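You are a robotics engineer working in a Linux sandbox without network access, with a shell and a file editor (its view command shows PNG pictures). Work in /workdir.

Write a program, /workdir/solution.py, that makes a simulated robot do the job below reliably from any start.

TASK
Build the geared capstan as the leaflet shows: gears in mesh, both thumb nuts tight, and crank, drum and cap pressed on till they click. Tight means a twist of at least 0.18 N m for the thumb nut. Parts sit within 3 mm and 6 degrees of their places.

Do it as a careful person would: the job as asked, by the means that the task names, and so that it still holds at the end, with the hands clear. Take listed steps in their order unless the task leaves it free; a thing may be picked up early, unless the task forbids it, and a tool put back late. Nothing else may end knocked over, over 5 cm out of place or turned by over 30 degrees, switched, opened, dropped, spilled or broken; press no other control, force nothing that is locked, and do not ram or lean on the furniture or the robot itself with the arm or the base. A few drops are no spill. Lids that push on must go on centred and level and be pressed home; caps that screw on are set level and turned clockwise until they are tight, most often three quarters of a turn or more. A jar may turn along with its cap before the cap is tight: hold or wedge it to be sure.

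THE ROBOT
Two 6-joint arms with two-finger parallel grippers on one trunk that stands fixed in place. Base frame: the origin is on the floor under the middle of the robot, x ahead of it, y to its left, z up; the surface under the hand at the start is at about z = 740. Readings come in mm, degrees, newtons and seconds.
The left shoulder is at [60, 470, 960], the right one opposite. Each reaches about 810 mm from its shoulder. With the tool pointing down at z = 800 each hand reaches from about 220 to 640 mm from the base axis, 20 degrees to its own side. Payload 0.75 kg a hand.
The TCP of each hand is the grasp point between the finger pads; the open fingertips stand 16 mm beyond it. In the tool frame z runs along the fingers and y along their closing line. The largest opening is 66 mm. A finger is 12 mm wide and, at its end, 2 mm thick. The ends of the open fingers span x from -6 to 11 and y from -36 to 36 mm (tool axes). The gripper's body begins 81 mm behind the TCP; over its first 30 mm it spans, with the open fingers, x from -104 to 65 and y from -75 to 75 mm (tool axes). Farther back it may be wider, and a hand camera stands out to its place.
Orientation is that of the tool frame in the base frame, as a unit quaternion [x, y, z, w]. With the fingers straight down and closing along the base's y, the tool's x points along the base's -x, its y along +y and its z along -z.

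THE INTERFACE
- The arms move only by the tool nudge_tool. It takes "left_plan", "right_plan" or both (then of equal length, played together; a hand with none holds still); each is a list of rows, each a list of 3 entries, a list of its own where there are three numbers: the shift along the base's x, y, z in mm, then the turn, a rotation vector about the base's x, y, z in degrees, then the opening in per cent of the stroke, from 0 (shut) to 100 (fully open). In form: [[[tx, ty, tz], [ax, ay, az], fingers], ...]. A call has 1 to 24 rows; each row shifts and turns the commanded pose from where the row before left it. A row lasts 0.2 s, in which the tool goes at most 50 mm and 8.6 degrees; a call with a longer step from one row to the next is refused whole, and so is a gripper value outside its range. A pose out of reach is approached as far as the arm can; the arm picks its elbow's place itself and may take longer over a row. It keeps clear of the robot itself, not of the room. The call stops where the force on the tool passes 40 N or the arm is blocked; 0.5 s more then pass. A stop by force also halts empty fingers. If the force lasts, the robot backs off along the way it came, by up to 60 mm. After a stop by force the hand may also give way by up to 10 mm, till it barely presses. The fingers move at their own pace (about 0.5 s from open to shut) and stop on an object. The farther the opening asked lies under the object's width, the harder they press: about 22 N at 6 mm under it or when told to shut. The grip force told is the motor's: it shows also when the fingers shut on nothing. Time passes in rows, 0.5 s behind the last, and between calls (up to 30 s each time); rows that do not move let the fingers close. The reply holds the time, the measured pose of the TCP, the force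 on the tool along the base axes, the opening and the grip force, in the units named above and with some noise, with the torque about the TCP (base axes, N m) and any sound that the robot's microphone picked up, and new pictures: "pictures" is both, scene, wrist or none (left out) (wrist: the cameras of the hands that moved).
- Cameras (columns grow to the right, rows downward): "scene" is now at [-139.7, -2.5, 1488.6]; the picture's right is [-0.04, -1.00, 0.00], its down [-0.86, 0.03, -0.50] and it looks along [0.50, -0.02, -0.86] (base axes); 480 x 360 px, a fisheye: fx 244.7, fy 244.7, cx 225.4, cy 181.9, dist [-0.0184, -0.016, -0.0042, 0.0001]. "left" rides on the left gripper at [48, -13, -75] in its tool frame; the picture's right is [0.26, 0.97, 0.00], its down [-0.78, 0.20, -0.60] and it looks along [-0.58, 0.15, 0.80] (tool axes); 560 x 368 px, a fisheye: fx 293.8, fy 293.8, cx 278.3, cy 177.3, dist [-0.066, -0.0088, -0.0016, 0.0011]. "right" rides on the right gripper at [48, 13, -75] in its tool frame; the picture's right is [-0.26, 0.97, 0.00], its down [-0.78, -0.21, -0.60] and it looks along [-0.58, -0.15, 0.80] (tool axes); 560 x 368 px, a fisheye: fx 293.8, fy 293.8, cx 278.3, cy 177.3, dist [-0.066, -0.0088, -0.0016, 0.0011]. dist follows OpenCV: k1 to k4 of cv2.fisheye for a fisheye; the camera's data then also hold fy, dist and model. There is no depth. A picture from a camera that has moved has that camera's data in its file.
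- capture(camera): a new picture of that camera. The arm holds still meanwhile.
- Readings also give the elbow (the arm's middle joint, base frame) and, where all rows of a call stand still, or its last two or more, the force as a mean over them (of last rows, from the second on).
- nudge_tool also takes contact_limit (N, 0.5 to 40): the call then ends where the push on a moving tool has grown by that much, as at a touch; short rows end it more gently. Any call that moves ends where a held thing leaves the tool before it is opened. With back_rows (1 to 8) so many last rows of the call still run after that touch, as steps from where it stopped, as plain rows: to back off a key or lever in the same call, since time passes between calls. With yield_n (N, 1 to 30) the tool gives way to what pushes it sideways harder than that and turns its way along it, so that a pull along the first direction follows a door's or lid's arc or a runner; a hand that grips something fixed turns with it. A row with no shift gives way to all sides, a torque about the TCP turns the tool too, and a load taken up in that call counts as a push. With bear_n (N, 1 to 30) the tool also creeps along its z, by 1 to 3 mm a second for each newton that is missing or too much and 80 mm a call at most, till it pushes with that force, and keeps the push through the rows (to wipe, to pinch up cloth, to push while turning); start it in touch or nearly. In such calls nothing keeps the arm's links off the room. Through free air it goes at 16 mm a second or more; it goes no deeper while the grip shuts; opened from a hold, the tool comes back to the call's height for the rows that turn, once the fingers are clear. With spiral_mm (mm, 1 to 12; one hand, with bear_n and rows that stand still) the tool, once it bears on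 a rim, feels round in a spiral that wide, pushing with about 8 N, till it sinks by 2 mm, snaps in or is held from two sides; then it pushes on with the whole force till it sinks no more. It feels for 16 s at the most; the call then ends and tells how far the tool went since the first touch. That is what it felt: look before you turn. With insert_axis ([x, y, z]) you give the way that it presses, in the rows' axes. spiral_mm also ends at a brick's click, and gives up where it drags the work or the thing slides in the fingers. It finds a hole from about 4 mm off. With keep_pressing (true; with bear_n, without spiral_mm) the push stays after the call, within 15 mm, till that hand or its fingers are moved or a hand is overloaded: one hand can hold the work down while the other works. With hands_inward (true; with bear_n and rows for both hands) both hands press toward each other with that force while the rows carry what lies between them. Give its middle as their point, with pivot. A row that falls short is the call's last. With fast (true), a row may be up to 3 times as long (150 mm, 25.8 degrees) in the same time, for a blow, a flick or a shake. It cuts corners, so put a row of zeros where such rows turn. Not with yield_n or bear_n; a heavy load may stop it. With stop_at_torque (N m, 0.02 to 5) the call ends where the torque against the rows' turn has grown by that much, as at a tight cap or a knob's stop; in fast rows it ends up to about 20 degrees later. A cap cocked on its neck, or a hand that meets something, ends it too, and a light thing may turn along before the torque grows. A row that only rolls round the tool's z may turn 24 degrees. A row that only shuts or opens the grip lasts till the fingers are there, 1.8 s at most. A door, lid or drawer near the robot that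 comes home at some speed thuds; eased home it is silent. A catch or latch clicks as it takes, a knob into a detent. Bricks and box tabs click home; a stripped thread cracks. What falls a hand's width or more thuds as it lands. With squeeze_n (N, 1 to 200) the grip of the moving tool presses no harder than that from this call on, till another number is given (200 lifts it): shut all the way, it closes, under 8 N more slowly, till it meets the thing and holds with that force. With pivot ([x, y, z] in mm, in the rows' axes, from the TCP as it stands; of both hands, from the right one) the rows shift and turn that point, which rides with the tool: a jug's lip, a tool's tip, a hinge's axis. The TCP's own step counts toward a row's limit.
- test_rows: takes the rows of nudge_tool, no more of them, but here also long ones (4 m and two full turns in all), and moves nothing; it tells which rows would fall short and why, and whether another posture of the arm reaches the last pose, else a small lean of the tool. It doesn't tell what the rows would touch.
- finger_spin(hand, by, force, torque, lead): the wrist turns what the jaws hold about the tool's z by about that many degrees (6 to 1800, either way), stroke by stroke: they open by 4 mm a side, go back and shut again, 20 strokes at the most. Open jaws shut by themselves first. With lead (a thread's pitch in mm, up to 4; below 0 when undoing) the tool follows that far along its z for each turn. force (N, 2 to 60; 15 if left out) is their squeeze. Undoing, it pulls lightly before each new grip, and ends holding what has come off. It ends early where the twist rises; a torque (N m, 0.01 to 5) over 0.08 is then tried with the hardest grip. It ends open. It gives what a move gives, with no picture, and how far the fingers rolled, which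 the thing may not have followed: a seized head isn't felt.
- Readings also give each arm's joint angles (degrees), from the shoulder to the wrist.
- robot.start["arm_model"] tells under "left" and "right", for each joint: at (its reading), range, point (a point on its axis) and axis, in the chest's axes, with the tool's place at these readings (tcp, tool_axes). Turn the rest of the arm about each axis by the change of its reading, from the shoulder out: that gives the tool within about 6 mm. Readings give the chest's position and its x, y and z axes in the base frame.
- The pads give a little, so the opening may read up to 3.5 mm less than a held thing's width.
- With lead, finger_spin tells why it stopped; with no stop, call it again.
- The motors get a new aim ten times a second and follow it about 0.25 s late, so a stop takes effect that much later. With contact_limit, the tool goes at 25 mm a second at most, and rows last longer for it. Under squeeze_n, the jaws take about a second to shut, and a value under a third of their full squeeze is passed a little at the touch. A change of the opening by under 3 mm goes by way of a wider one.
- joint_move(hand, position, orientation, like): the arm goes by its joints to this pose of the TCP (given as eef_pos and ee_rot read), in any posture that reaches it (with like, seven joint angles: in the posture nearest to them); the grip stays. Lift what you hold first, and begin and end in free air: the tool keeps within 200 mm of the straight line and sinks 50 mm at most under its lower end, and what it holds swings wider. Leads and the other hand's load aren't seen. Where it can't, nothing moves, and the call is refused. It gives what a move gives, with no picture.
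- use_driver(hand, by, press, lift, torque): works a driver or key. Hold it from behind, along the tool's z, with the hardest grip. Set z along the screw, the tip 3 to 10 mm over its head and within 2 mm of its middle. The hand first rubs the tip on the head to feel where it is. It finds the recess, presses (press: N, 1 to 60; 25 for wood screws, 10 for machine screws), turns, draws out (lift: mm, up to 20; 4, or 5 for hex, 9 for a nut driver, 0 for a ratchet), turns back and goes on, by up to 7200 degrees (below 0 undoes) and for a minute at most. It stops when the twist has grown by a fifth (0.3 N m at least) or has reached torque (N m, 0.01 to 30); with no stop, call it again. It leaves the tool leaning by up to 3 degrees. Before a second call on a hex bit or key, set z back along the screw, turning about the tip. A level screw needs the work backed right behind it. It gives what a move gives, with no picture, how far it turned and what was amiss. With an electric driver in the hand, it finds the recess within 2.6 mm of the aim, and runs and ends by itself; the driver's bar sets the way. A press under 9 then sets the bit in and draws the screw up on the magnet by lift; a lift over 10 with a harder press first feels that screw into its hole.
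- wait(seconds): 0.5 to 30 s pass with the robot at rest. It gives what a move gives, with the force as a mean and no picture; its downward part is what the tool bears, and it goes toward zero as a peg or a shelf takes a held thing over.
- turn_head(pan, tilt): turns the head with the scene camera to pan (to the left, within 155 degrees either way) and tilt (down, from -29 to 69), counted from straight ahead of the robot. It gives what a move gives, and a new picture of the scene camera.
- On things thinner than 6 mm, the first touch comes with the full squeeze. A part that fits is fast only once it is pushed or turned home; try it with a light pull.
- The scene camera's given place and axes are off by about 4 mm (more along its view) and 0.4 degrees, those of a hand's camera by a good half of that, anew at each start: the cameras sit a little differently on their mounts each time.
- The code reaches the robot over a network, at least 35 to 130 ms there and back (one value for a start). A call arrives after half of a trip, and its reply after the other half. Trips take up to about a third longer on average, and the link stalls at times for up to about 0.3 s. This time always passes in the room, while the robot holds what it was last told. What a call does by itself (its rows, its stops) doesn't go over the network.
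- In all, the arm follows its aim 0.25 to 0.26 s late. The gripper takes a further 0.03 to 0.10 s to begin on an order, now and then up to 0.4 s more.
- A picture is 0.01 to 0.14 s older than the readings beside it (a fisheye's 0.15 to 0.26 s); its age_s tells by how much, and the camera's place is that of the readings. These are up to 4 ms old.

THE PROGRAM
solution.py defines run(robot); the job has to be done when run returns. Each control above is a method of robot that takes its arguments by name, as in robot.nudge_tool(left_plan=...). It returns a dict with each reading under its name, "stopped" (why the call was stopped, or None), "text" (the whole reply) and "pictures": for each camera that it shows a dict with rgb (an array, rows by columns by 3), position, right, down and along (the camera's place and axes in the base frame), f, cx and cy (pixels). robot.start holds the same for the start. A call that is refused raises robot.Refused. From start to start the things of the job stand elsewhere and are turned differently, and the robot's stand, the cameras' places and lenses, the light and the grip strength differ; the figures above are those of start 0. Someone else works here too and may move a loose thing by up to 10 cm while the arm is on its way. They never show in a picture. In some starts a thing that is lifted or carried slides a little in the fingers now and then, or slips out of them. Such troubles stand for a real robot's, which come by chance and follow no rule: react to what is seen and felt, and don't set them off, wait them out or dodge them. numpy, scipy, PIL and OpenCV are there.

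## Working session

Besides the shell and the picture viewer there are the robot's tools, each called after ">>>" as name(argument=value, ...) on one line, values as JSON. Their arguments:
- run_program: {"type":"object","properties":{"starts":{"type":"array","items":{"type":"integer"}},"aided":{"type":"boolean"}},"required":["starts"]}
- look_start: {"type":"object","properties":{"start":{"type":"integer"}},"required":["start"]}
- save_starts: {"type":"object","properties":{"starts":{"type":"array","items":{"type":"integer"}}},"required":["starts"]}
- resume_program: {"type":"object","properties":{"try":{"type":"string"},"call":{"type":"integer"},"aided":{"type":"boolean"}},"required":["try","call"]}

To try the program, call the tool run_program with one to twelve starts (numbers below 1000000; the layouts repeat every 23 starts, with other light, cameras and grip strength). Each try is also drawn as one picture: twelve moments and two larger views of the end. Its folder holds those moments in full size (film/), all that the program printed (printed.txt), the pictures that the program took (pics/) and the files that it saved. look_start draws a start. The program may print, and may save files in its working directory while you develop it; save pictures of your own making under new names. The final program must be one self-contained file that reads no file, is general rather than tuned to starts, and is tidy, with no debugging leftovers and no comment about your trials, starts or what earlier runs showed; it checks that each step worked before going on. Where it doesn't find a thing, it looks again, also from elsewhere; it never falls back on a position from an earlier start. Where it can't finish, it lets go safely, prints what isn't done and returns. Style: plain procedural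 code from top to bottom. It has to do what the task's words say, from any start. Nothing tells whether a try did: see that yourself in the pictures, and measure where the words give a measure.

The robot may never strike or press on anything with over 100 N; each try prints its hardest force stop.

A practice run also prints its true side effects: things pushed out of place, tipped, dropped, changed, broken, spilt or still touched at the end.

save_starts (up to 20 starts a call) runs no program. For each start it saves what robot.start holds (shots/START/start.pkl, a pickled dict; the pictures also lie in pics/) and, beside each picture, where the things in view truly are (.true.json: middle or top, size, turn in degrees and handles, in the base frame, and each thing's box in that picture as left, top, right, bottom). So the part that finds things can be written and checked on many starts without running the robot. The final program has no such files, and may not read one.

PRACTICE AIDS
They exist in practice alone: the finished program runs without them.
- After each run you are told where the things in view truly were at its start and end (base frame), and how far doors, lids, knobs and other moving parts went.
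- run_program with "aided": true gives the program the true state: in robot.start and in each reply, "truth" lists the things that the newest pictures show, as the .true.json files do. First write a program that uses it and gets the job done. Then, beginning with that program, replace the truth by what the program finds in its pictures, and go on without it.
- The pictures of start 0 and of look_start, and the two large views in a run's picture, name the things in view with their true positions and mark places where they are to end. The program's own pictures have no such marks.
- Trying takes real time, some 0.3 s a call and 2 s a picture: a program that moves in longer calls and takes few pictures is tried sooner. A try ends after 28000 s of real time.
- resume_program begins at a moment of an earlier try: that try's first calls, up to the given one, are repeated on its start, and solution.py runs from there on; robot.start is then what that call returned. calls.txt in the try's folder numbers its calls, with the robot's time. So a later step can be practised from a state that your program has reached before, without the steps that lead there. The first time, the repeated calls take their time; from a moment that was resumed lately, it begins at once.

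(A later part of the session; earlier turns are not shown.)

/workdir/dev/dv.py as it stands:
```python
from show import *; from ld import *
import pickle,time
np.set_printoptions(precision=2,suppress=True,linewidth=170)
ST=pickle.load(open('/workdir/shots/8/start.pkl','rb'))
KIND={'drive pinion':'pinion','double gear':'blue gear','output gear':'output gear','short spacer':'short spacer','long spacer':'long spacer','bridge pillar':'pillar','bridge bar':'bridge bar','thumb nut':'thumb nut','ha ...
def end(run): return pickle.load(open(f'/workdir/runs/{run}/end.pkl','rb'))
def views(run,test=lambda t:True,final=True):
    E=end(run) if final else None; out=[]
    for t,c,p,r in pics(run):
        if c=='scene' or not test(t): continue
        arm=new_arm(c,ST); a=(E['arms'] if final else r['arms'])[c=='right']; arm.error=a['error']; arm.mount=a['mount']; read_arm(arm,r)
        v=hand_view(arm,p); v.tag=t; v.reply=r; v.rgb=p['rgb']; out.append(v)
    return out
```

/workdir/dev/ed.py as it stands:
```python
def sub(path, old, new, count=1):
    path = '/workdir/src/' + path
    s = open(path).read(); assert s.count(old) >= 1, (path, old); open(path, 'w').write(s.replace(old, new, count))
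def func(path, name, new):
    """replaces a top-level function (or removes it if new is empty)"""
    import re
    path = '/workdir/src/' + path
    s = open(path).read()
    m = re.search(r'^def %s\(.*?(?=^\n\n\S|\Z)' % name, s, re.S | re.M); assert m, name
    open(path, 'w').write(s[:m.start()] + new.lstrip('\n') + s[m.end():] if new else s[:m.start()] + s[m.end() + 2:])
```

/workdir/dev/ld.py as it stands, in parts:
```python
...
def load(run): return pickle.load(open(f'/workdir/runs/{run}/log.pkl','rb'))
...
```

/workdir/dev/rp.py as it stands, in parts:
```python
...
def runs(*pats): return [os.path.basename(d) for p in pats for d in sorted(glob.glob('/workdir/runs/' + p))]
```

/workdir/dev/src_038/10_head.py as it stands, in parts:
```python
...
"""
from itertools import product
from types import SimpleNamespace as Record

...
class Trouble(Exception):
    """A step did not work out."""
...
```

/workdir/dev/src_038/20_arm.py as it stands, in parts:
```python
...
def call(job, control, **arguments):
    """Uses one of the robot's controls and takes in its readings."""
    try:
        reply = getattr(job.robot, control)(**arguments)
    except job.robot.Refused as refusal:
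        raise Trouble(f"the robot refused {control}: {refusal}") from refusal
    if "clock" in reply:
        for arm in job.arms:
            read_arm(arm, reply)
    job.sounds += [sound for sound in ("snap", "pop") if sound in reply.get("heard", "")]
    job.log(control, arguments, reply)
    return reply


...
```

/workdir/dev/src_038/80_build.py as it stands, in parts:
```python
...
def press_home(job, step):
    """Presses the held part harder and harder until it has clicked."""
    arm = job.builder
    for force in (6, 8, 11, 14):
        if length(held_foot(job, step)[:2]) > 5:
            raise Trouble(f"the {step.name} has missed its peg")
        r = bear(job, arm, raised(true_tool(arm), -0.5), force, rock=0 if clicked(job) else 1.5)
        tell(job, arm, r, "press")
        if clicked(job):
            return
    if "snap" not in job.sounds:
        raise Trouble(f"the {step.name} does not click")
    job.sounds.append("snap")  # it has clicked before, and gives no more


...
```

>>> resume_program(try="runs/040_start709", call=758, aided=true)

```text
start 709: the program ran to its end; ended at 1310 s after 6 calls; force stops 0; side effects: gc drum is still touched; gc head is still touched; picture: runs/042_start709/film.png
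truly, at the start (base frame, mm): drive pinion middle [606.0, 60.0, 766.0], turned -40.0 degrees; double gear middle [323.0, 493.0, 750.0], turned 48.0 degrees; double gear middle [513.0, -163.0, 750.0], turned 58.0 degrees; output gear middle [397.0, -271.0, 755.0], turned 144.0 degrees; short spacer middle [510.0, 293.0, 745.0], turned -82.0 degrees; long spacer middle [386.0, 75.0, 751.0], turned 35.0 degrees; bridge pillar middle [595.0, 287.0, 757.0], turned -129.0 degrees; bridge pillar middle [423.0, 26.0, 757.0], turned 66.0 degrees; bridge bar middle [355.0, 227.0, 744.0], turned 72.0 degrees; thumb nut middle [313.0, 49.0, 747.0], turned 111.0 degrees; thumb nut middle [338.0, -78.0, 747.0], turned -24.0 degrees; hand crank middle [524.0, -313.0, 754.0], turned -81.0 degrees; capstan drum middle [415.0, -174.0, 763.0], turned -99.0 degrees; drum cap middle [310.0, -246.0, 748.0], turned -160.0 degrees; capstan bedplate middle [495.0, 100.0, 775.0], turned -90.0 degrees; launch motor middle [320.0, -361.0, 750.0], turned -96.0 degrees
truly, at the end (base frame, mm): double gear middle [459.0, 133.0, 762.0], turned -100.0 degrees; double gear middle [446.0, 100.0, 773.0], turned -58.0 degrees; output gear middle [433.0, 66.0, 789.0], turned 41.0 degrees; bridge pillar middle [416.0, 24.0, 769.0], turned 102.0 degrees; bridge bar middle [452.0, 118.0, 790.0], turned -111.0 degrees; thumb nut middle [416.0, 23.0, 802.0], turned -127.0 degrees; hand crank middle [471.0, 167.0, 812.0], turned -171.0 degrees; capstan drum middle [433.0, 67.0, 820.0], turned -162.0 degrees; drum cap middle [432.0, 67.0, 844.0], turned 148.0 degrees; capstan bedplate middle [452.0, 117.0, 775.0], turned -111.0 degrees; steering servo middle [315.0, -450.0, 753.0], turned -82.0 degrees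; launch motor middle [320.0, -361.0, 750.0], turned -96.0 degrees; trim weight middle [395.0, -465.0, 748.0], turned -95.0 degrees; launch battery middle [395.0, -370.0, 750.0], turned -86.0 degrees; main deck middle [345.0, -635.0, 758.0], turned -88.0 degrees; deck bollard middle [490.0, -450.0, 750.0], turned -90.0 degrees
start snap 1305.6 [430.8, 64.7, 852.7] [-2.9, 3.2, 8.3] [-0.24, -0.49, 0.02] 20.7 None
snap [430.8, 64.7, 852.7] [-2.9, 3.2, 8.3] [('capstan drum', [797.0, 843.0], 0), ('drum cap', [836.0, 852.0], 0)]
None [430.8, 64.7, 852.7] [-2.1, 2.9, 7.0] [('capstan drum', [797.0, 843.0], 0), ('drum cap', [836.0, 852.0], 0)]
None [430.8, 64.7, 852.7] [-1.9, 2.2, 8.3] [('capstan drum', [797.0, 843.0], 0), ('drum cap', [836.0, 852.0], 0)]
None [430.9, 64.7, 852.7] [0.6, -0.2, 10.7] [('capstan drum', [797.0, 843.0], 0), ('drum cap', [836.0, 852.0], 0)]
None [431.0, 64.6, 852.6] [5.0, -5.4, 12.3] [('capstan drum', [797.0, 843.0], 0), ('drum cap', [836.0, 852.0], 0)]
None [431.0, 64.6, 852.5] [6.5, -5.4, 13.3] [('capstan drum', [797.0, 843.0], 0), ('drum cap', [836.0, 852.0], 0)]
None [431.0, 64.5, 852.5] [4.9, -4.7, 14.8] [('capstan drum', [797.0, 843.0], 0), ('drum cap', [836.0, 852.0], 0)]
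```

>>> resume_program(try="runs/040_start709", call=757, aided=true)

```text
start 709: the program ran to its end; ended at 1308 s after 6 calls; force stops 0; side effects: gc drum is still touched; gc head is still touched; picture: runs/043_start709/film.png
truly, at the start (base frame, mm): drive pinion middle [606.0, 60.0, 766.0], turned -40.0 degrees; double gear middle [323.0, 493.0, 750.0], turned 48.0 degrees; double gear middle [513.0, -163.0, 750.0], turned 58.0 degrees; output gear middle [397.0, -271.0, 755.0], turned 144.0 degrees; short spacer middle [510.0, 293.0, 745.0], turned -82.0 degrees; long spacer middle [386.0, 75.0, 751.0], turned 35.0 degrees; bridge pillar middle [595.0, 287.0, 757.0], turned -129.0 degrees; bridge pillar middle [423.0, 26.0, 757.0], turned 66.0 degrees; bridge bar middle [355.0, 227.0, 744.0], turned 72.0 degrees; thumb nut middle [313.0, 49.0, 747.0], turned 111.0 degrees; thumb nut middle [338.0, -78.0, 747.0], turned -24.0 degrees; hand crank middle [524.0, -313.0, 754.0], turned -81.0 degrees; capstan drum middle [415.0, -174.0, 763.0], turned -99.0 degrees; drum cap middle [310.0, -246.0, 748.0], turned -160.0 degrees; capstan bedplate middle [495.0, 100.0, 775.0], turned -90.0 degrees; launch motor middle [320.0, -361.0, 750.0], turned -96.0 degrees
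truly, at the end (base frame, mm): double gear middle [459.0, 133.0, 762.0], turned -100.0 degrees; double gear middle [446.0, 100.0, 773.0], turned -58.0 degrees; output gear middle [433.0, 66.0, 789.0], turned 41.0 degrees; bridge pillar middle [416.0, 24.0, 769.0], turned 102.0 degrees; bridge bar middle [452.0, 118.0, 790.0], turned -111.0 degrees; thumb nut middle [416.0, 23.0, 802.0], turned -127.0 degrees; hand crank middle [471.0, 167.0, 812.0], turned -170.0 degrees; capstan drum middle [432.0, 67.0, 820.0], turned -161.0 degrees; drum cap middle [432.0, 67.0, 845.0], turned 148.0 degrees; capstan bedplate middle [452.0, 117.0, 775.0], turned -111.0 degrees; steering servo middle [315.0, -450.0, 753.0], turned -82.0 degrees; launch motor middle [320.0, -361.0, 750.0], turned -96.0 degrees; trim weight middle [395.0, -465.0, 748.0], turned -95.0 degrees; launch battery middle [395.0, -370.0, 750.0], turned -86.0 degrees; main deck middle [345.0, -635.0, 758.0], turned -88.0 degrees; deck bollard middle [490.0, -450.0, 750.0], turned -90.0 degrees
start None 1303.0 [429.7, 65.7, 853.4] [-2.0, 2.0, 7.4] [-0.05, -0.24, 0.15] 20.7 None
None [429.7, 65.7, 853.4] [-2.0, 2.0, 7.4] [('capstan drum', [796.0, 844.0], 2), ('drum cap', [837.0, 853.0], 1)]
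None [429.6, 65.8, 853.4] [-1.6, 2.1, 8.1] [('capstan drum', [796.0, 844.0], 2), ('drum cap', [837.0, 853.0], 1)]
None [429.6, 65.8, 853.3] [-3.0, 2.4, 8.8] [('capstan drum', [796.0, 844.0], 2), ('drum cap', [837.0, 853.0], 1)]
None [429.6, 65.8, 853.3] [-2.4, 2.8, 8.9] [('capstan drum', [796.0, 844.0], 2), ('drum cap', [837.0, 853.0], 1)]
None [429.9, 65.4, 853.2] [-1.2, 1.1, 9.4] [('capstan drum', [796.0, 844.0], 2), ('drum cap', [837.0, 853.0], 1)]
None [429.9, 65.4, 853.2] [-1.0, 1.0, 9.9] [('capstan drum', [796.0, 844.0], 2), ('drum cap', [837.0, 853.0], 1)]
None [430.1, 65.3, 853.1] [0.4, -0.7, 11.1] [('capstan drum', [796.0, 843.0], 1), ('drum cap', [837.0, 852.0], 1)]
```

```bash
cd /workdir; cat > solution.py <<'EOF'
def run(robot):
    s = robot.start
    print('start', s.get('heard'), s['clock'], s['left_eef_pos'], s['left_wrist_force'], s['left_moment'], s['left_width'], s.get('stopped'))
    def show(r, w=''):
        print(w, r.get('heard'), r['left_eef_pos'], r['left_wrist_force'], r['left_moment'], r['left_width'], [(t['name'][-4:], t['foot_top_z'], t['tilt']) for t in r.get('truth') or [] if t['name'] in ('drum cap', 'capstan drum')])
    show(s)
    show(robot.nudge_tool(left_plan=[[[0, 0, 0], [0, 0, 0], 0]] * 2, pictures='wrist'), 'hold')
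    for i in range(8):
        show(robot.nudge_tool(left_plan=[[[0, 0, -1.5], [0, 0, 0], 0]] * 1, pictures='wrist'), 'down')
    for i in range(16):
        show(robot.nudge_tool(left_plan=[[[0, 0, 1.5], [0, 0, 0], 0]] * 1, pictures='wrist'), 'up')
EOF
```

```text
(no output)
```

>>> resume_program(try="runs/040_start709", call=759, aided=true)

```text
start 709: the program ran to its end; ended at 1326 s after 25 calls; force stops 0; side effects: gc head is still touched; picture: runs/044_start709/film.png
truly, at the start (base frame, mm): drive pinion middle [606.0, 60.0, 766.0], turned -40.0 degrees; double gear middle [323.0, 493.0, 750.0], turned 48.0 degrees; double gear middle [513.0, -163.0, 750.0], turned 58.0 degrees; output gear middle [397.0, -271.0, 755.0], turned 144.0 degrees; short spacer middle [510.0, 293.0, 745.0], turned -82.0 degrees; long spacer middle [386.0, 75.0, 751.0], turned 35.0 degrees; bridge pillar middle [595.0, 287.0, 757.0], turned -129.0 degrees; bridge pillar middle [423.0, 26.0, 757.0], turned 66.0 degrees; bridge bar middle [355.0, 227.0, 744.0], turned 72.0 degrees; thumb nut middle [313.0, 49.0, 747.0], turned 111.0 degrees; thumb nut middle [338.0, -78.0, 747.0], turned -24.0 degrees; hand crank middle [524.0, -313.0, 754.0], turned -81.0 degrees; capstan drum middle [415.0, -174.0, 763.0], turned -99.0 degrees; drum cap middle [310.0, -246.0, 748.0], turned -160.0 degrees; capstan bedplate middle [495.0, 100.0, 775.0], turned -90.0 degrees; launch motor middle [320.0, -361.0, 750.0], turned -96.0 degrees
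truly, at the end (base frame, mm): double gear middle [459.0, 133.0, 762.0], turned -100.0 degrees; double gear middle [446.0, 100.0, 773.0], turned -58.0 degrees; output gear middle [432.0, 67.0, 790.0], turned 41.0 degrees; bridge pillar middle [416.0, 24.0, 769.0], turned 102.0 degrees; bridge bar middle [452.0, 118.0, 790.0], turned -111.0 degrees; thumb nut middle [416.0, 23.0, 802.0], turned -127.0 degrees; hand crank middle [471.0, 167.0, 812.0], turned -170.0 degrees; capstan drum middle [431.0, 68.0, 820.0], turned -162.0 degrees; drum cap middle [429.0, 69.0, 849.0], turned 148.0 degrees; capstan bedplate middle [452.0, 117.0, 775.0], turned -111.0 degrees; steering servo middle [315.0, -450.0, 753.0], turned -82.0 degrees; launch motor middle [320.0, -361.0, 750.0], turned -96.0 degrees; trim weight middle [395.0, -465.0, 748.0], turned -95.0 degrees; launch battery middle [395.0, -370.0, 750.0], turned -86.0 degrees; main deck middle [345.0, -635.0, 758.0], turned -88.0 degrees; deck bollard middle [490.0, -450.0, 750.0], turned -90.0 degrees
n None [431.7, 63.4, 853.2] [-0.9, 0.7, 9.6] [0.2, 0.02, -0.03] 20.7 [('drum', [797.0, 843.0], 1), (' cap', [837.0, 853.0], 0)]
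down None [431.6, 63.2, 852.3] [4.5, -4.7, 13.0] [0.28, 0.12, -0.01] 21.0 [('drum', [797.0, 843.0], 1), (' cap', [836.0, 852.0], 1)]
down None [431.6, 63.1, 852.2] [5.9, -4.8, 14.8] [0.33, 0.14, -0.03] 21.0 [('drum', [797.0, 843.0], 1), (' cap', [836.0, 852.0], 1)]
up None [431.6, 63.1, 852.2] [2.9, -3.8, 12.6] [0.16, 0.03, -0.01] 20.7 [('drum', [796.0, 843.0], 1), (' cap', [836.0, 852.0], 1)]
up None [431.5, 63.2, 852.3] [-2.3, 2.4, 10.7] [0.04, -0.06, -0.02] 20.7 [('drum', [797.0, 843.0], 1), (' cap', [836.0, 852.0], 1)]
up None [431.3, 63.4, 852.4] [-7.9, 8.3, 7.5] [-0.04, -0.11, -0.02] 20.7 [('drum', [797.0, 843.0], 1), (' cap', [836.0, 852.0], 1)]
up None [431.2, 63.6, 852.4] [-6.1, 4.9, 6.9] [-0.07, -0.15, 0.03] 20.7 [('drum', [797.0, 843.0], 1), (' cap', [836.0, 852.0], 1)]
up None [430.8, 63.8, 852.7] [-5.1, 5.3, 5.7] [-0.1, -0.13, 0.0] 20.7 [('drum', [797.0, 843.0], 0), (' cap', [836.0, 852.0], 1)]
up None [430.7, 64.0, 852.7] [-0.6, 1.9, 6.7] [-0.13, -0.17, 0.01] 20.7 [('drum', [797.0, 843.0], 0), (' cap', [836.0, 852.0], 1)]
up None [430.7, 64.1, 852.8] [-1.0, 2.1, 4.1] [-0.11, -0.23, -0.02] 20.7 [('drum', [797.0, 843.0], 0), (' cap', [836.0, 852.0], 1)]
up None [430.0, 64.7, 853.5] [-3.9, 4.8, 4.2] [-0.04, -0.2, -0.01] 20.7 [('drum', [797.0, 843.0], 1), (' cap', [837.0, 853.0], 1)]
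up None [429.5, 65.2, 853.6] [-4.8, 4.9, 3.9] [-0.04, -0.15, 0.01] 20.7 [('drum', [796.0, 844.0], 1), (' cap', [837.0, 853.0], 1)]
up None [429.5, 65.2, 853.6] [1.0, -1.4, 2.9] [-0.03, -0.18, 0.0] 20.7 [('drum', [796.0, 844.0], 2), (' cap', [837.0, 853.0], 1)]
up None [428.7, 65.9, 854.1] [-5.8, 5.9, 1.8] [-0.06, -0.16, -0.04] 20.7 [('drum', [796.0, 845.0], 3), (' cap', [837.0, 853.0], 2)]
up None [428.3, 66.4, 854.5] [-6.2, 6.5, 0.6] [-0.07, -0.13, -0.03] 20.7 [('drum', [796.0, 845.0], 4), (' cap', [838.0, 854.0], 2)]
up None [428.0, 67.1, 855.1] [-8.5, 9.8, -1.2] [-0.05, -0.13, -0.08] 20.7 [('drum', [796.0, 845.0], 4), (' cap', [838.0, 854.0], 2)]
up None [428.3, 66.5, 857.2] [-10.2, 11.3, -0.5] [0.0, -0.15, -0.09] 20.7 [('drum', [796.0, 845.0], 3), (' cap', [840.0, 857.0], 2)]
up None [428.3, 66.5, 857.2] [-4.2, 5.3, -0.9] [-0.03, -0.09, -0.06] 20.7 [('drum', [796.0, 845.0], 4), (' cap', [840.0, 857.0], 2)]
up None [427.8, 67.0, 857.3] [-5.8, 7.1, -1.5] [-0.08, -0.12, -0.04] 20.7 [('drum', [796.0, 845.0], 4), (' cap', [840.0, 857.0], 2)]
```

```bash
cd /workdir; cut -c1-200 runs/044_start709/printed.txt | head -12; cp dev/final_039.py solution.py
```

```text
start pop 1306.3 [430.3, 65.0, 853.6] [0.0, 0.2, 4.8] [0.12, -0.1, 0.01] 20.7 None
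 pop [430.3, 65.0, 853.6] [0.0, 0.2, 4.8] [0.12, -0.1, 0.01] 20.7 [('drum', [797.0, 843.0], 1), (' cap', [837.0, 853.0], 0)]
hold None [430.2, 64.9, 853.6] [1.4, -0.8, 3.8] [0.1, -0.02, -0.04] 20.7 [('drum', [797.0, 843.0], 1), (' cap', [837.0, 853.0], 0)]
down None [430.2, 64.9, 853.6] [-5.8, 6.5, 4.6] [0.04, -0.12, -0.01] 20.7 [('drum', [797.0, 843.0], 1), (' cap', [837.0, 853.0], 0)]
down None [430.3, 64.8, 853.6] [-5.8, 6.7, 5.4] [0.13, -0.03, 0.0] 20.7 [('drum', [797.0, 843.0], 1), (' cap', [837.0, 853.0], 0)]
down None [430.4, 64.6, 853.6] [-6.8, 7.1, 5.5] [0.13, -0.02, -0.05] 20.7 [('drum', [797.0, 843.0], 0), (' cap', [837.0, 853.0], 0)]
down None [431.4, 63.8, 853.3] [2.7, -2.5, 8.7] [0.19, 0.02, -0.06] 20.7 [('drum', [797.0, 843.0], 1), (' cap', [837.0, 853.0], 0)]
down None [431.5, 63.6, 853.3] [0.8, -1.2, 10.0] [0.17, -0.01, -0.01] 20.7 [('drum', [797.0, 843.0], 1), (' cap', [837.0, 853.0], 0)]
down None [431.7, 63.4, 853.2] [-0.9, 0.7, 9.6] [0.2, 0.02, -0.03] 20.7 [('drum', [797.0, 843.0], 1), (' cap', [837.0, 853.0], 0)]
down None [431.6, 63.2, 852.3] [4.5, -4.7, 13.0] [0.28, 0.12, -0.01] 21.0 [('drum', [797.0, 843.0], 1), (' cap', [836.0, 852.0], 1)]
down None [431.6, 63.1, 852.2] [5.9, -4.8, 14.8] [0.33, 0.14, -0.03] 21.0 [('drum', [797.0, 843.0], 1), (' cap', [836.0, 852.0], 1)]
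up None [431.6, 63.1, 852.2] [2.9, -3.8, 12.6] [0.16, 0.03, -0.01] 20.7 [('drum', [796.0, 843.0], 1), (' cap', [836.0, 852.0], 1)]
21-
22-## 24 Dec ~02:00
```

```bash
cd /workdir; cat > solution.py <<'EOF'
def run(robot):
    s = robot.start
    print('start', repr(s.get('heard')), s['clock'], s['left_eef_pos'], s['left_wrist_force'], s['left_moment'], s['left_width'], s.get('stopped'))
    print([(t['name'][-4:], t['foot_top_z'], t['tilt']) for t in s.get('truth') or [] if t['name'] in ('drum cap', 'capstan drum')])
    print([l for l in s['text'].split('\n') if 'heard' in l])
EOF
cd dev; python3 - <<'EOF'
from rp import *
import collections
C=collections.Counter()
for run in runs('02[5-9]_*','03[1-8]_*'):
    try: E=load(run)
    except Exception: continue
    for t,r in E:
        if r.get('heard'): C[r['heard']]+=1
print(C)
EOF
```

```text
Counter({'snap': 130, 'pop': 1})
```

>>> resume_program(try="runs/040_start709", call=760, aided=true)

```text
start 709: the program ran to its end; ended at 1308 s after 0 calls; force stops 0; side effects: none; picture: runs/045_start709/film.png
truly, at the start (base frame, mm): drive pinion middle [606.0, 60.0, 766.0], turned -40.0 degrees; double gear middle [323.0, 493.0, 750.0], turned 48.0 degrees; double gear middle [513.0, -163.0, 750.0], turned 58.0 degrees; output gear middle [397.0, -271.0, 755.0], turned 144.0 degrees; short spacer middle [510.0, 293.0, 745.0], turned -82.0 degrees; long spacer middle [386.0, 75.0, 751.0], turned 35.0 degrees; bridge pillar middle [595.0, 287.0, 757.0], turned -129.0 degrees; bridge pillar middle [423.0, 26.0, 757.0], turned 66.0 degrees; bridge bar middle [355.0, 227.0, 744.0], turned 72.0 degrees; thumb nut middle [313.0, 49.0, 747.0], turned 111.0 degrees; thumb nut middle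 [338.0, -78.0, 747.0], turned -24.0 degrees; hand crank middle [524.0, -313.0, 754.0], turned -81.0 degrees; capstan drum middle [415.0, -174.0, 763.0], turned -99.0 degrees; drum cap middle [310.0, -246.0, 748.0], turned -160.0 degrees; capstan bedplate middle [495.0, 100.0, 775.0], turned -90.0 degrees; launch motor middle [320.0, -361.0, 750.0], turned -96.0 degrees
truly, at the end (base frame, mm): double gear middle [459.0, 133.0, 762.0], turned -100.0 degrees; double gear middle [446.0, 100.0, 773.0], turned -58.0 degrees; output gear middle [433.0, 66.0, 789.0], turned 41.0 degrees; bridge pillar middle [416.0, 24.0, 769.0], turned 102.0 degrees; bridge bar middle [452.0, 118.0, 790.0], turned -111.0 degrees; thumb nut middle [416.0, 23.0, 802.0], turned -127.0 degrees; hand crank middle [471.0, 167.0, 812.0], turned -170.0 degrees; capstan drum middle [433.0, 66.0, 820.0], turned -162.0 degrees; drum cap middle [433.0, 67.0, 845.0], turned 148.0 degrees; capstan bedplate middle [452.0, 117.0, 775.0], turned -111.0 degrees; steering servo middle [315.0, -450.0, 753.0], turned -82.0 degrees; launch motor middle [320.0, -361.0, 750.0], turned -96.0 degrees; trim weight middle [395.0, -465.0, 748.0], turned -95.0 degrees; launch battery middle [395.0, -370.0, 750.0], turned -86.0 degrees; main deck middle [345.0, -635.0, 758.0], turned -88.0 degrees; deck bollard middle [490.0, -450.0, 750.0], turned -90.0 degrees
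start 'snap' 1307.9 [430.5, 65.7, 853.8] [-4.2, 4.9, -0.5] [-0.11, -0.02, -0.07] 33.9 None
[('drum', [797.0, 843.0], 0), (' cap', [837.0, 853.0], 0)]
['heard: snap']
```

```bash
cd /workdir; cat > solution.py <<'EOF'
def run(robot):
    s = robot.start
    def show(r, w=''):
        print(w, r.get('heard'), r['left_eef_pos'], r['left_wrist_force'], r['left_width'], [(t['name'][-4:], t['foot_top_z'], t['tilt']) for t in r.get('truth') or [] if t['name'] in ('drum cap', 'capstan drum')])
    show(s)
    show(robot.nudge_tool(left_plan=[[[0, 0, 0], [0, 0, 0], 0]] * 2, pictures='wrist'), 'shut')
    for i in range(18):
        show(robot.nudge_tool(left_plan=[[[0, 0, 1.5], [0, 0, 0], 0]] * 1, pictures='wrist'), 'up')
EOF
```

```text
(no output)
```

>>> resume_program(try="runs/040_start709", call=760, aided=true)

```text
start 709: the program ran to its end; ended at 1323 s after 19 calls; force stops 0; side effects: gc head is still touched; picture: runs/046_start709/film.png
truly, at the start (base frame, mm): drive pinion middle [606.0, 60.0, 766.0], turned -40.0 degrees; double gear middle [323.0, 493.0, 750.0], turned 48.0 degrees; double gear middle [513.0, -163.0, 750.0], turned 58.0 degrees; output gear middle [397.0, -271.0, 755.0], turned 144.0 degrees; short spacer middle [510.0, 293.0, 745.0], turned -82.0 degrees; long spacer middle [386.0, 75.0, 751.0], turned 35.0 degrees; bridge pillar middle [595.0, 287.0, 757.0], turned -129.0 degrees; bridge pillar middle [423.0, 26.0, 757.0], turned 66.0 degrees; bridge bar middle [355.0, 227.0, 744.0], turned 72.0 degrees; thumb nut middle [313.0, 49.0, 747.0], turned 111.0 degrees; thumb nut middle [338.0, -78.0, 747.0], turned -24.0 degrees; hand crank middle [524.0, -313.0, 754.0], turned -81.0 degrees; capstan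 drum middle [415.0, -174.0, 763.0], turned -99.0 degrees; drum cap middle [310.0, -246.0, 748.0], turned -160.0 degrees; capstan bedplate middle [495.0, 100.0, 775.0], turned -90.0 degrees; launch motor middle [320.0, -361.0, 750.0], turned -96.0 degrees
truly, at the end (base frame, mm): double gear middle [459.0, 133.0, 762.0], turned -100.0 degrees; double gear middle [446.0, 100.0, 773.0], turned -58.0 degrees; output gear middle [433.0, 66.0, 789.0], turned 41.0 degrees; bridge pillar middle [416.0, 24.0, 769.0], turned 102.0 degrees; bridge bar middle [452.0, 118.0, 790.0], turned -111.0 degrees; thumb nut middle [416.0, 23.0, 802.0], turned -127.0 degrees; hand crank middle [471.0, 167.0, 812.0], turned -171.0 degrees; capstan drum middle [433.0, 66.0, 820.0], turned -162.0 degrees; drum cap middle [428.0, 70.0, 856.0], turned 147.0 degrees; capstan bedplate middle [452.0, 117.0, 775.0], turned -111.0 degrees; steering servo middle [315.0, -450.0, 753.0], turned -82.0 degrees; launch motor middle [320.0, -361.0, 750.0], turned -96.0 degrees; trim weight middle [395.0, -465.0, 748.0], turned -95.0 degrees; launch battery middle [395.0, -370.0, 750.0], turned -86.0 degrees; main deck middle [345.0, -635.0, 758.0], turned -88.0 degrees; deck bollard middle [490.0, -450.0, 750.0], turned -90.0 degrees
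 snap [430.5, 65.7, 853.8] [-4.2, 4.9, -0.5] 33.9 [('drum', [797.0, 843.0], 0), (' cap', [837.0, 853.0], 0)]
shut None [430.8, 65.4, 853.8] [2.9, -1.9, 1.6] 20.7 [('drum', [797.0, 843.0], 1), (' cap', [837.0, 853.0], 1)]
up None [430.6, 65.5, 853.7] [-2.9, 3.6, -0.2] 20.7 [('drum', [797.0, 843.0], 0), (' cap', [837.0, 853.0], 0)]
up None [430.5, 65.6, 853.8] [-6.7, 7.5, -0.7] 20.7 [('drum', [797.0, 843.0], 1), (' cap', [837.0, 853.0], 0)]
up None [430.5, 65.7, 854.0] [-8.5, 9.3, 0.7] 20.7 [('drum', [797.0, 844.0], 1), (' cap', [838.0, 853.0], 0)]
up None [430.5, 65.8, 854.1] [-2.5, 3.2, -0.4] 20.7 [('drum', [797.0, 844.0], 1), (' cap', [838.0, 853.0], 1)]
up None [430.3, 66.0, 854.2] [-1.9, 2.6, 0.8] 20.7 [('drum', [797.0, 844.0], 1), (' cap', [838.0, 853.0], 1)]
up None [430.2, 66.3, 854.9] [-5.3, 6.4, -0.4] 20.7 [('drum', [798.0, 845.0], 1), (' cap', [838.0, 854.0], 1)]
up None [430.2, 66.5, 855.1] [-3.7, 5.5, -0.5] 21.0 [('drum', [798.0, 845.0], 1), (' cap', [839.0, 855.0], 1)]
up None [430.1, 66.7, 855.3] [-3.3, 4.7, -1.9] 21.0 [('drum', [798.0, 845.0], 1), (' cap', [839.0, 855.0], 1)]
up pop [428.1, 68.2, 856.4] [-4.3, 5.8, -2.7] 21.0 [('drum', [796.0, 845.0], 4), (' cap', [840.0, 856.0], 1)]
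up None [427.9, 68.0, 857.1] [-5.8, 6.1, -2.0] 21.0 [('drum', [796.0, 845.0], 4), (' cap', [841.0, 857.0], 1)]
up None [427.9, 68.1, 858.2] [-4.8, 6.8, -2.2] 21.0 [('drum', [796.0, 845.0], 4), (' cap', [842.0, 857.0], 1)]
up None [427.7, 68.4, 859.1] [-1.8, 2.6, -2.0] 21.0 [('drum', [796.0, 845.0], 3), (' cap', [843.0, 859.0], 0)]
up None [427.4, 68.6, 859.3] [-1.5, 3.2, -2.5] 21.0 [('drum', [796.0, 845.0], 3), (' cap', [843.0, 859.0], 0)]
up None [427.4, 68.9, 860.6] [-3.8, 5.2, -2.5] 21.0 [('drum', [797.0, 843.0], 0), (' cap', [844.0, 860.0], 0)]
up None [427.8, 68.0, 862.3] [-2.4, 3.7, -3.1] 21.0 [('drum', [797.0, 843.0], 0), (' cap', [846.0, 862.0], 0)]
up None [427.6, 68.1, 862.5] [0.1, 0.5, -2.2] 21.0 [('drum', [797.0, 843.0], 0), (' cap', [846.0, 862.0], 0)]
up None [426.9, 68.8, 862.8] [-1.0, 1.1, -3.0] 21.0 [('drum', [797.0, 843.0], 0), (' cap', [846.0, 862.0], 0)]
up None [427.2, 68.5, 864.5] [-2.8, 3.2, -3.3] 21.0 [('drum', [797.0, 843.0], 0), (' cap', [848.0, 864.0], 0)]
```

```bash
cd /workdir; cut -c1-200 runs/046_start709/printed.txt; cp dev/final_039.py solution.py
```

```text
 snap [430.5, 65.7, 853.8] [-4.2, 4.9, -0.5] 33.9 [('drum', [797.0, 843.0], 0), (' cap', [837.0, 853.0], 0)]
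shut None [430.8, 65.4, 853.8] [2.9, -1.9, 1.6] 20.7 [('drum', [797.0, 843.0], 1), (' cap', [837.0, 853.0], 1)]
up None [430.6, 65.5, 853.7] [-2.9, 3.6, -0.2] 20.7 [('drum', [797.0, 843.0], 0), (' cap', [837.0, 853.0], 0)]
up None [430.5, 65.6, 853.8] [-6.7, 7.5, -0.7] 20.7 [('drum', [797.0, 843.0], 1), (' cap', [837.0, 853.0], 0)]
up None [430.5, 65.7, 854.0] [-8.5, 9.3, 0.7] 20.7 [('drum', [797.0, 844.0], 1), (' cap', [838.0, 853.0], 0)]
up None [430.5, 65.8, 854.1] [-2.5, 3.2, -0.4] 20.7 [('drum', [797.0, 844.0], 1), (' cap', [838.0, 853.0], 1)]
up None [430.3, 66.0, 854.2] [-1.9, 2.6, 0.8] 20.7 [('drum', [797.0, 844.0], 1), (' cap', [838.0, 853.0], 1)]
up None [430.2, 66.3, 854.9] [-5.3, 6.4, -0.4] 20.7 [('drum', [798.0, 845.0], 1), (' cap', [838.0, 854.0], 1)]
up None [430.2, 66.5, 855.1] [-3.7, 5.5, -0.5] 21.0 [('drum', [798.0, 845.0], 1), (' cap', [839.0, 855.0], 1)]
up None [430.1, 66.7, 855.3] [-3.3, 4.7, -1.9] 21.0 [('drum', [798.0, 845.0], 1), (' cap', [839.0, 855.0], 1)]
up pop [428.1, 68.2, 856.4] [-4.3, 5.8, -2.7] 21.0 [('drum', [796.0, 845.0], 4), (' cap', [840.0, 856.0], 1)]
up None [427.9, 68.0, 857.1] [-5.8, 6.1, -2.0] 21.0 [('drum', [796.0, 845.0], 4), (' cap', [841.0, 857.0], 1)]
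up None [427.9, 68.1, 858.2] [-4.8, 6.8, -2.2] 21.0 [('drum', [796.0, 845.0], 4), (' cap', [842.0, 857.0], 1)]
up None [427.7, 68.4, 859.1] [-1.8, 2.6, -2.0] 21.0 [('drum', [796.0, 845.0], 3), (' cap', [843.0, 859.0], 0)]
up None [427.4, 68.6, 859.3] [-1.5, 3.2, -2.5] 21.0 [('drum', [796.0, 845.0], 3), (' cap', [843.0, 859.0], 0)]
up None [427.4, 68.9, 860.6] [-3.8, 5.2, -2.5] 21.0 [('drum', [797.0, 843.0], 0), (' cap', [844.0, 860.0], 0)]
up None [427.8, 68.0, 862.3] [-2.4, 3.7, -3.1] 21.0 [('drum', [797.0, 843.0], 0), (' cap', [846.0, 862.0], 0)]
up None [427.6, 68.1, 862.5] [0.1, 0.5, -2.2] 21.0 [('drum', [797.0, 843.0], 0), (' cap', [846.0, 862.0], 0)]
up None [426.9, 68.8, 862.8] [-1.0, 1.1, -3.0] 21.0 [('drum', [797.0, 843.0], 0), (' cap', [846.0, 862.0], 0)]
up None [427.2, 68.5, 864.5] [-2.8, 3.2, -3.3] 21.0 [('drum', [797.0, 843.0], 0), (' cap', [848.0, 864.0], 0)]
```

```bash
cd /workdir; cat > solution.py <<'EOF'
def run(robot):
    s = robot.start
    def show(r, w=''):
        print(w, repr(r.get('heard')), [l for l in r['text'].split('\n') if 'heard' in l], r['left_eef_pos'], r['left_wrist_force'], r['left_width'], [(t['name'][-4:], t['foot_top_z'], t['tilt']) for t in r.get('truth') or [] if t['name'] in ('drum cap', 'capstan drum')])
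    show(s)
    z = lambda dz, o: [[0, 0, dz], [0, 0, 0], o]
    show(robot.nudge_tool(left_plan=[z(0, 0)] * 2 + [z(2.5, 0)] * 6 + [z(0, 0)] * 2 + [z(-4, 0)] * 6 + [z(0, 0)] * 3 + [z(0, 50)] * 3, pictures='wrist'), 'pull, push, open')
    show(robot.nudge_tool(left_plan=[z(4, 50)] * 2, pictures='wrist'), 'up')
    show(robot.nudge_tool(left_plan=[z(0, 0)] * 2 + [z(-1, 0)] * 8 + [z(0, 0)] * 2 + [z(3, 0)] * 8, pictures='wrist'), 'shut, push, pull')
EOF
```

```text
(no output)
```

>>> resume_program(try="runs/040_start709", call=760, aided=true)

```text
start 709: the program ran to its end; ended at 1324 s after 3 calls; force stops 0; side effects: gc head is still touched; picture: runs/047_start709/film.png
truly, at the start (base frame, mm): drive pinion middle [606.0, 60.0, 766.0], turned -40.0 degrees; double gear middle [323.0, 493.0, 750.0], turned 48.0 degrees; double gear middle [513.0, -163.0, 750.0], turned 58.0 degrees; output gear middle [397.0, -271.0, 755.0], turned 144.0 degrees; short spacer middle [510.0, 293.0, 745.0], turned -82.0 degrees; long spacer middle [386.0, 75.0, 751.0], turned 35.0 degrees; bridge pillar middle [595.0, 287.0, 757.0], turned -129.0 degrees; bridge pillar middle [423.0, 26.0, 757.0], turned 66.0 degrees; bridge bar middle [355.0, 227.0, 744.0], turned 72.0 degrees; thumb nut middle [313.0, 49.0, 747.0], turned 111.0 degrees; thumb nut middle [338.0, -78.0, 747.0], turned -24.0 degrees; hand crank middle [524.0, -313.0, 754.0], turned -81.0 degrees; capstan drum middle [415.0, -174.0, 763.0], turned -99.0 degrees; drum cap middle [310.0, -246.0, 748.0], turned -160.0 degrees; capstan bedplate middle [495.0, 100.0, 775.0], turned -90.0 degrees; launch motor middle [320.0, -361.0, 750.0], turned -96.0 degrees
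truly, at the end (base frame, mm): double gear middle [459.0, 133.0, 762.0], turned -100.0 degrees; double gear middle [446.0, 100.0, 773.0], turned -56.0 degrees; output gear middle [432.0, 67.0, 790.0], turned 40.0 degrees; bridge pillar middle [416.0, 24.0, 769.0], turned 102.0 degrees; bridge bar middle [452.0, 118.0, 790.0], turned -111.0 degrees; thumb nut middle [416.0, 23.0, 802.0], turned -127.0 degrees; hand crank middle [471.0, 167.0, 812.0], turned -171.0 degrees; capstan drum middle [431.0, 68.0, 820.0], turned -163.0 degrees; drum cap middle [430.0, 69.0, 850.0], turned 142.0 degrees; capstan bedplate middle [452.0, 117.0, 775.0], turned -111.0 degrees; steering servo middle [315.0, -450.0, 753.0], turned -82.0 degrees; launch motor middle [320.0, -361.0, 750.0], turned -96.0 degrees; trim weight middle [395.0, -465.0, 748.0], turned -95.0 degrees; launch battery middle [395.0, -370.0, 750.0], turned -86.0 degrees; main deck middle [345.0, -635.0, 758.0], turned -88.0 degrees; deck bollard middle [490.0, -450.0, 750.0], turned -90.0 degrees
 'snap' ['heard: snap'] [430.5, 65.7, 853.8] [-4.2, 4.9, -0.5] 33.9 [('drum', [797.0, 843.0], 0), (' cap', [837.0, 853.0], 0)]
pull, push, open None [] [430.7, 63.4, 851.6] [6.0, -6.3, 12.6] 33.3 [('drum', [796.0, 844.0], 3), (' cap', [835.0, 852.0], 3)]
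up None [] [429.3, 64.3, 851.5] [4.5, -4.6, 5.1] 33.0 [('drum', [796.0, 845.0], 4), (' cap', [835.0, 853.0], 4)]
shut, push, pull 'pop' ['heard: pop'] [428.2, 67.9, 858.8] [-7.1, 7.2, -2.1] 20.7 [('drum', [796.0, 845.0], 4), (' cap', [841.0, 858.0], 3)]
```

```bash
cd /workdir; cp dev/final_039.py solution.py
```

```text
(no output)
```

```bash
cd /workdir; cat > solution.py <<'EOF'
def run(robot):
    s = robot.start
    def show(r, w=''):
        print(w, repr(r.get('heard')), [l for l in r['text'].split('\n') if 'heard' in l], r['left_eef_pos'], r['left_wrist_force'], r['left_width'], [(t['name'][-4:], t['foot_top_z'], t['tilt']) for t in r.get('truth') or [] if t['name'] in ('drum cap', 'capstan drum')])
    show(s)
    z = lambda dz, o: [[0, 0, dz], [0, 0, 0], o]
    show(robot.nudge_tool(left_plan=[z(5, 0)] * 4 + [z(0, 0)] * 3 + [z(-5, 0)] * 5 + [z(0, 0)] * 3 + [z(5, 0)] + [z(0, 50)] * 3, pictures='wrist'), 'pull, push, open')
    show(robot.nudge_tool(left_plan=[z(4, 50)] * 2, pictures='wrist'), 'up')
EOF
```

```text
(no output)
```

>>> resume_program(try="runs/040_start709", call=758, aided=true)

```text
start 709: the program ran to its end; ended at 1311 s after 2 calls; force stops 0; side effects: gc drum is still touched; picture: runs/048_start709/film.png
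truly, at the start (base frame, mm): drive pinion middle [606.0, 60.0, 766.0], turned -40.0 degrees; double gear middle [323.0, 493.0, 750.0], turned 48.0 degrees; double gear middle [513.0, -163.0, 750.0], turned 58.0 degrees; output gear middle [397.0, -271.0, 755.0], turned 144.0 degrees; short spacer middle [510.0, 293.0, 745.0], turned -82.0 degrees; long spacer middle [386.0, 75.0, 751.0], turned 35.0 degrees; bridge pillar middle [595.0, 287.0, 757.0], turned -129.0 degrees; bridge pillar middle [423.0, 26.0, 757.0], turned 66.0 degrees; bridge bar middle [355.0, 227.0, 744.0], turned 72.0 degrees; thumb nut middle [313.0, 49.0, 747.0], turned 111.0 degrees; thumb nut middle [338.0, -78.0, 747.0], turned -24.0 degrees; hand crank middle [524.0, -313.0, 754.0], turned -81.0 degrees; capstan drum middle [415.0, -174.0, 763.0], turned -99.0 degrees; drum cap middle [310.0, -246.0, 748.0], turned -160.0 degrees; capstan bedplate middle [495.0, 100.0, 775.0], turned -90.0 degrees; launch motor middle [320.0, -361.0, 750.0], turned -96.0 degrees
truly, at the end (base frame, mm): double gear middle [459.0, 133.0, 762.0], turned -100.0 degrees; double gear middle [446.0, 100.0, 773.0], turned -58.0 degrees; output gear middle [433.0, 67.0, 789.0], turned 41.0 degrees; bridge pillar middle [416.0, 24.0, 769.0], turned 102.0 degrees; bridge bar middle [452.0, 118.0, 790.0], turned -111.0 degrees; thumb nut middle [416.0, 23.0, 802.0], turned -127.0 degrees; hand crank middle [471.0, 167.0, 812.0], turned -171.0 degrees; capstan drum middle [433.0, 67.0, 820.0], turned -162.0 degrees; drum cap middle [433.0, 68.0, 844.0], turned 148.0 degrees; capstan bedplate middle [452.0, 117.0, 775.0], turned -111.0 degrees; steering servo middle [315.0, -450.0, 753.0], turned -82.0 degrees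; launch motor middle [320.0, -361.0, 750.0], turned -96.0 degrees; trim weight middle [395.0, -465.0, 748.0], turned -95.0 degrees; launch battery middle [395.0, -370.0, 750.0], turned -86.0 degrees; main deck middle [345.0, -635.0, 758.0], turned -88.0 degrees; deck bollard middle [490.0, -450.0, 750.0], turned -90.0 degrees
 'snap' ['heard: snap'] [430.8, 64.7, 852.7] [-2.9, 3.2, 8.3] 20.7 [('drum', [797.0, 843.0], 0), (' cap', [836.0, 852.0], 0)]
pull, push, open None [] [429.6, 64.8, 852.1] [0.5, 0.2, 10.0] 33.0 [('drum', [796.0, 844.0], 2), (' cap', [836.0, 852.0], 2)]
up None [] [427.8, 66.8, 853.2] [-2.2, 2.8, 5.6] 33.3 [('drum', [797.0, 843.0], 1), (' cap', [836.0, 852.0], 1)]
```

```bash
cd /workdir; cp dev/final_039.py solution.py; cat dev/x_full.py
```

```text
def hook(job):
    out = open('notes.txt', 'w'); job.LOG = []; job.n = getattr(job, 'n', 0); job.tag = getattr(job, 'tag', '')
    def note(*a): print('[%d]' % job.n, *[round(x, 2) if isinstance(x, float) else x for x in a], file=out, flush=True)
    def log(control, arguments, reply):
        job.n += 1
        job.LOG.append((job.tag, dict(reply, control=control, arguments=arguments, n=job.n, arms=[dict(error=a.error.copy(), mount=a.mount.copy(), lag=a.lag.copy(), held=a.held and a.held.name) for a in job.arms],
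                                      things=[(t.name, t.frame, t.seat) for t in job.things] if reply.get('pictures') else None)))
        heard = [l for l in reply['text'].split('\n') if l.startswith('heard')]
        if (heard and heard != ['heard: snap']) or (reply.get('stopped') and 'stop_at_torque' not in arguments): note('!!', heard, reply.get('stopped'))
    def mark():
        state = {k: v for k, v in vars(job).items() if k not in ('robot', 'note', 'log', 'LOG', 'mark')}
        pickle.dump(state, open('state_%d.pkl' % job.n, 'wb')); note('checkpoint')
    job.note, job.log, job.mark = note, log, mark
    return job
RESUME = None
LAST = 99
def run(robot):
    job = new_job(robot)
    if RESUME:
        vars(job).update(pickle.load(open(RESUME, 'rb')))
        for t in job.things: t.kind = getattr(t, "kind", t.name)
        job.surveyed = True
        for arm in job.arms: read_arm(arm, robot.start)
    hook(job)
    try:
        if not RESUME or job.tag == 'ready': job.step = 0; job.tag = 'ready'; persist(job, get_ready)
        while job.step < min(len(STEPS), LAST):
            name, y, tip, seat = STEPS[job.step]
            job.tag = name; job.note('=====', job.tag, job.LOG[-1][1]['clock'] if job.LOG else '')
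            job.mark()
            fit_part(job, name, y, tip, seat)
            job.step += 1
        print('built')
    except Trouble as e:
        job.note('TROUBLE', e); print(job.tag, e)
    finally: dump(job)
    try:
        free_hands(job)
        for arm in job.arms: park(job, arm)
        play(job, job.builder, [row(job.builder)], pictures='scene')
    finally: dump(job)
```

```bash
cd /workdir/dev; python3 - <<'EOF'
from ed import *
sub('10_head.py', '''"""
from itertools import product''', '''"""
import re
from itertools import product''')
sub('20_arm.py', '''    job.sounds += [sound for sound in ("snap", "pop") if sound in reply.get("heard", "")]
''', '''    job.sounds += re.findall("snap|pop", reply.get("heard", ""))
''')
sub('80_build.py', '''    if "snap" not in job.sounds:
        raise Trouble(f"the {step.name} does not click")
    job.sounds.append("snap")  # it has clicked before, and gives no more
''', '''    raise Trouble(f"the {step.name} does not click")
''')
EOF
cd ..; cat runs/02[7-9]_*/printed.txt runs/03[0-9]_*/printed.txt runs/040_*/printed.txt | grep -i "setback\|giving" | sort | uniq -c | sort -rn; ls -d runs/02[7-9]_* runs/03[0-9]_* runs/040_* | wc -l; for f in $(grep -l "cap has slipped" runs/*/printed.txt); do echo $f; cat $f; done
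```

```text
     14 Setback: the left hand has no way to grip the bridge bar.
     13 Setback: the left hand has no way to grip the yellow gear.
     11 Setback: the thumb nut has slipped out of the fingers.
      8 Setback: the thumb nut rests in another way than was thought.
      8 Setback: the fingers did not close on the thumb nut.
      6 Setback: the pinion is not where it was.
      5 Setback: the yellow gear is not where it was.
      5 Setback: the short spacer is not where it was.
      5 Setback: the cap is not where it was.
      4 Setback: the thumb nut is not where it was.
      4 Setback: the long spacer is not where it was.
      4 Setback: the bridge bar has slipped out of the fingers.
      3 Setback: the output gear is not where it was.
      3 Setback: the fingers have missed the thumb nut.
      3 Setback: the blue gear is not where it was.
      2 Setback: the left arm was stopped: stopped in row 1 (left hand): the force on the tool passed its limit at 40 N (the readings are from after the stop); the commanded pose is now the measured one.
      2 Setback: the bridge bar sits too high.
      1 Setback: the thumb nut is not level on its stud.
      1 Setback: the thumb nut does not get tight.
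      1 Setback: the nut on edge has slipped out of the fingers.
      1 Setback: the cap has slipped out of the fingers.
      1 Setback: the cap has popped off again.
      1 Setback: the cap has missed its peg.
      1 Setback: the bridge bar is not where it was.
      1 Giving up: the left hand has no way to grip the yellow gear. Not fitted: yellow gear, output gear, pillar, pillar, bridge bar, thumb nut, thumb nut, crank, drum, cap.
      1 Giving up: the left hand has no way to grip the bridge bar. Not fitted: bridge bar, thumb nut, thumb nut, crank, drum, cap.
83
runs/035_start473/printed.txt
Setback: the cap has slipped out of the fingers.
built
```

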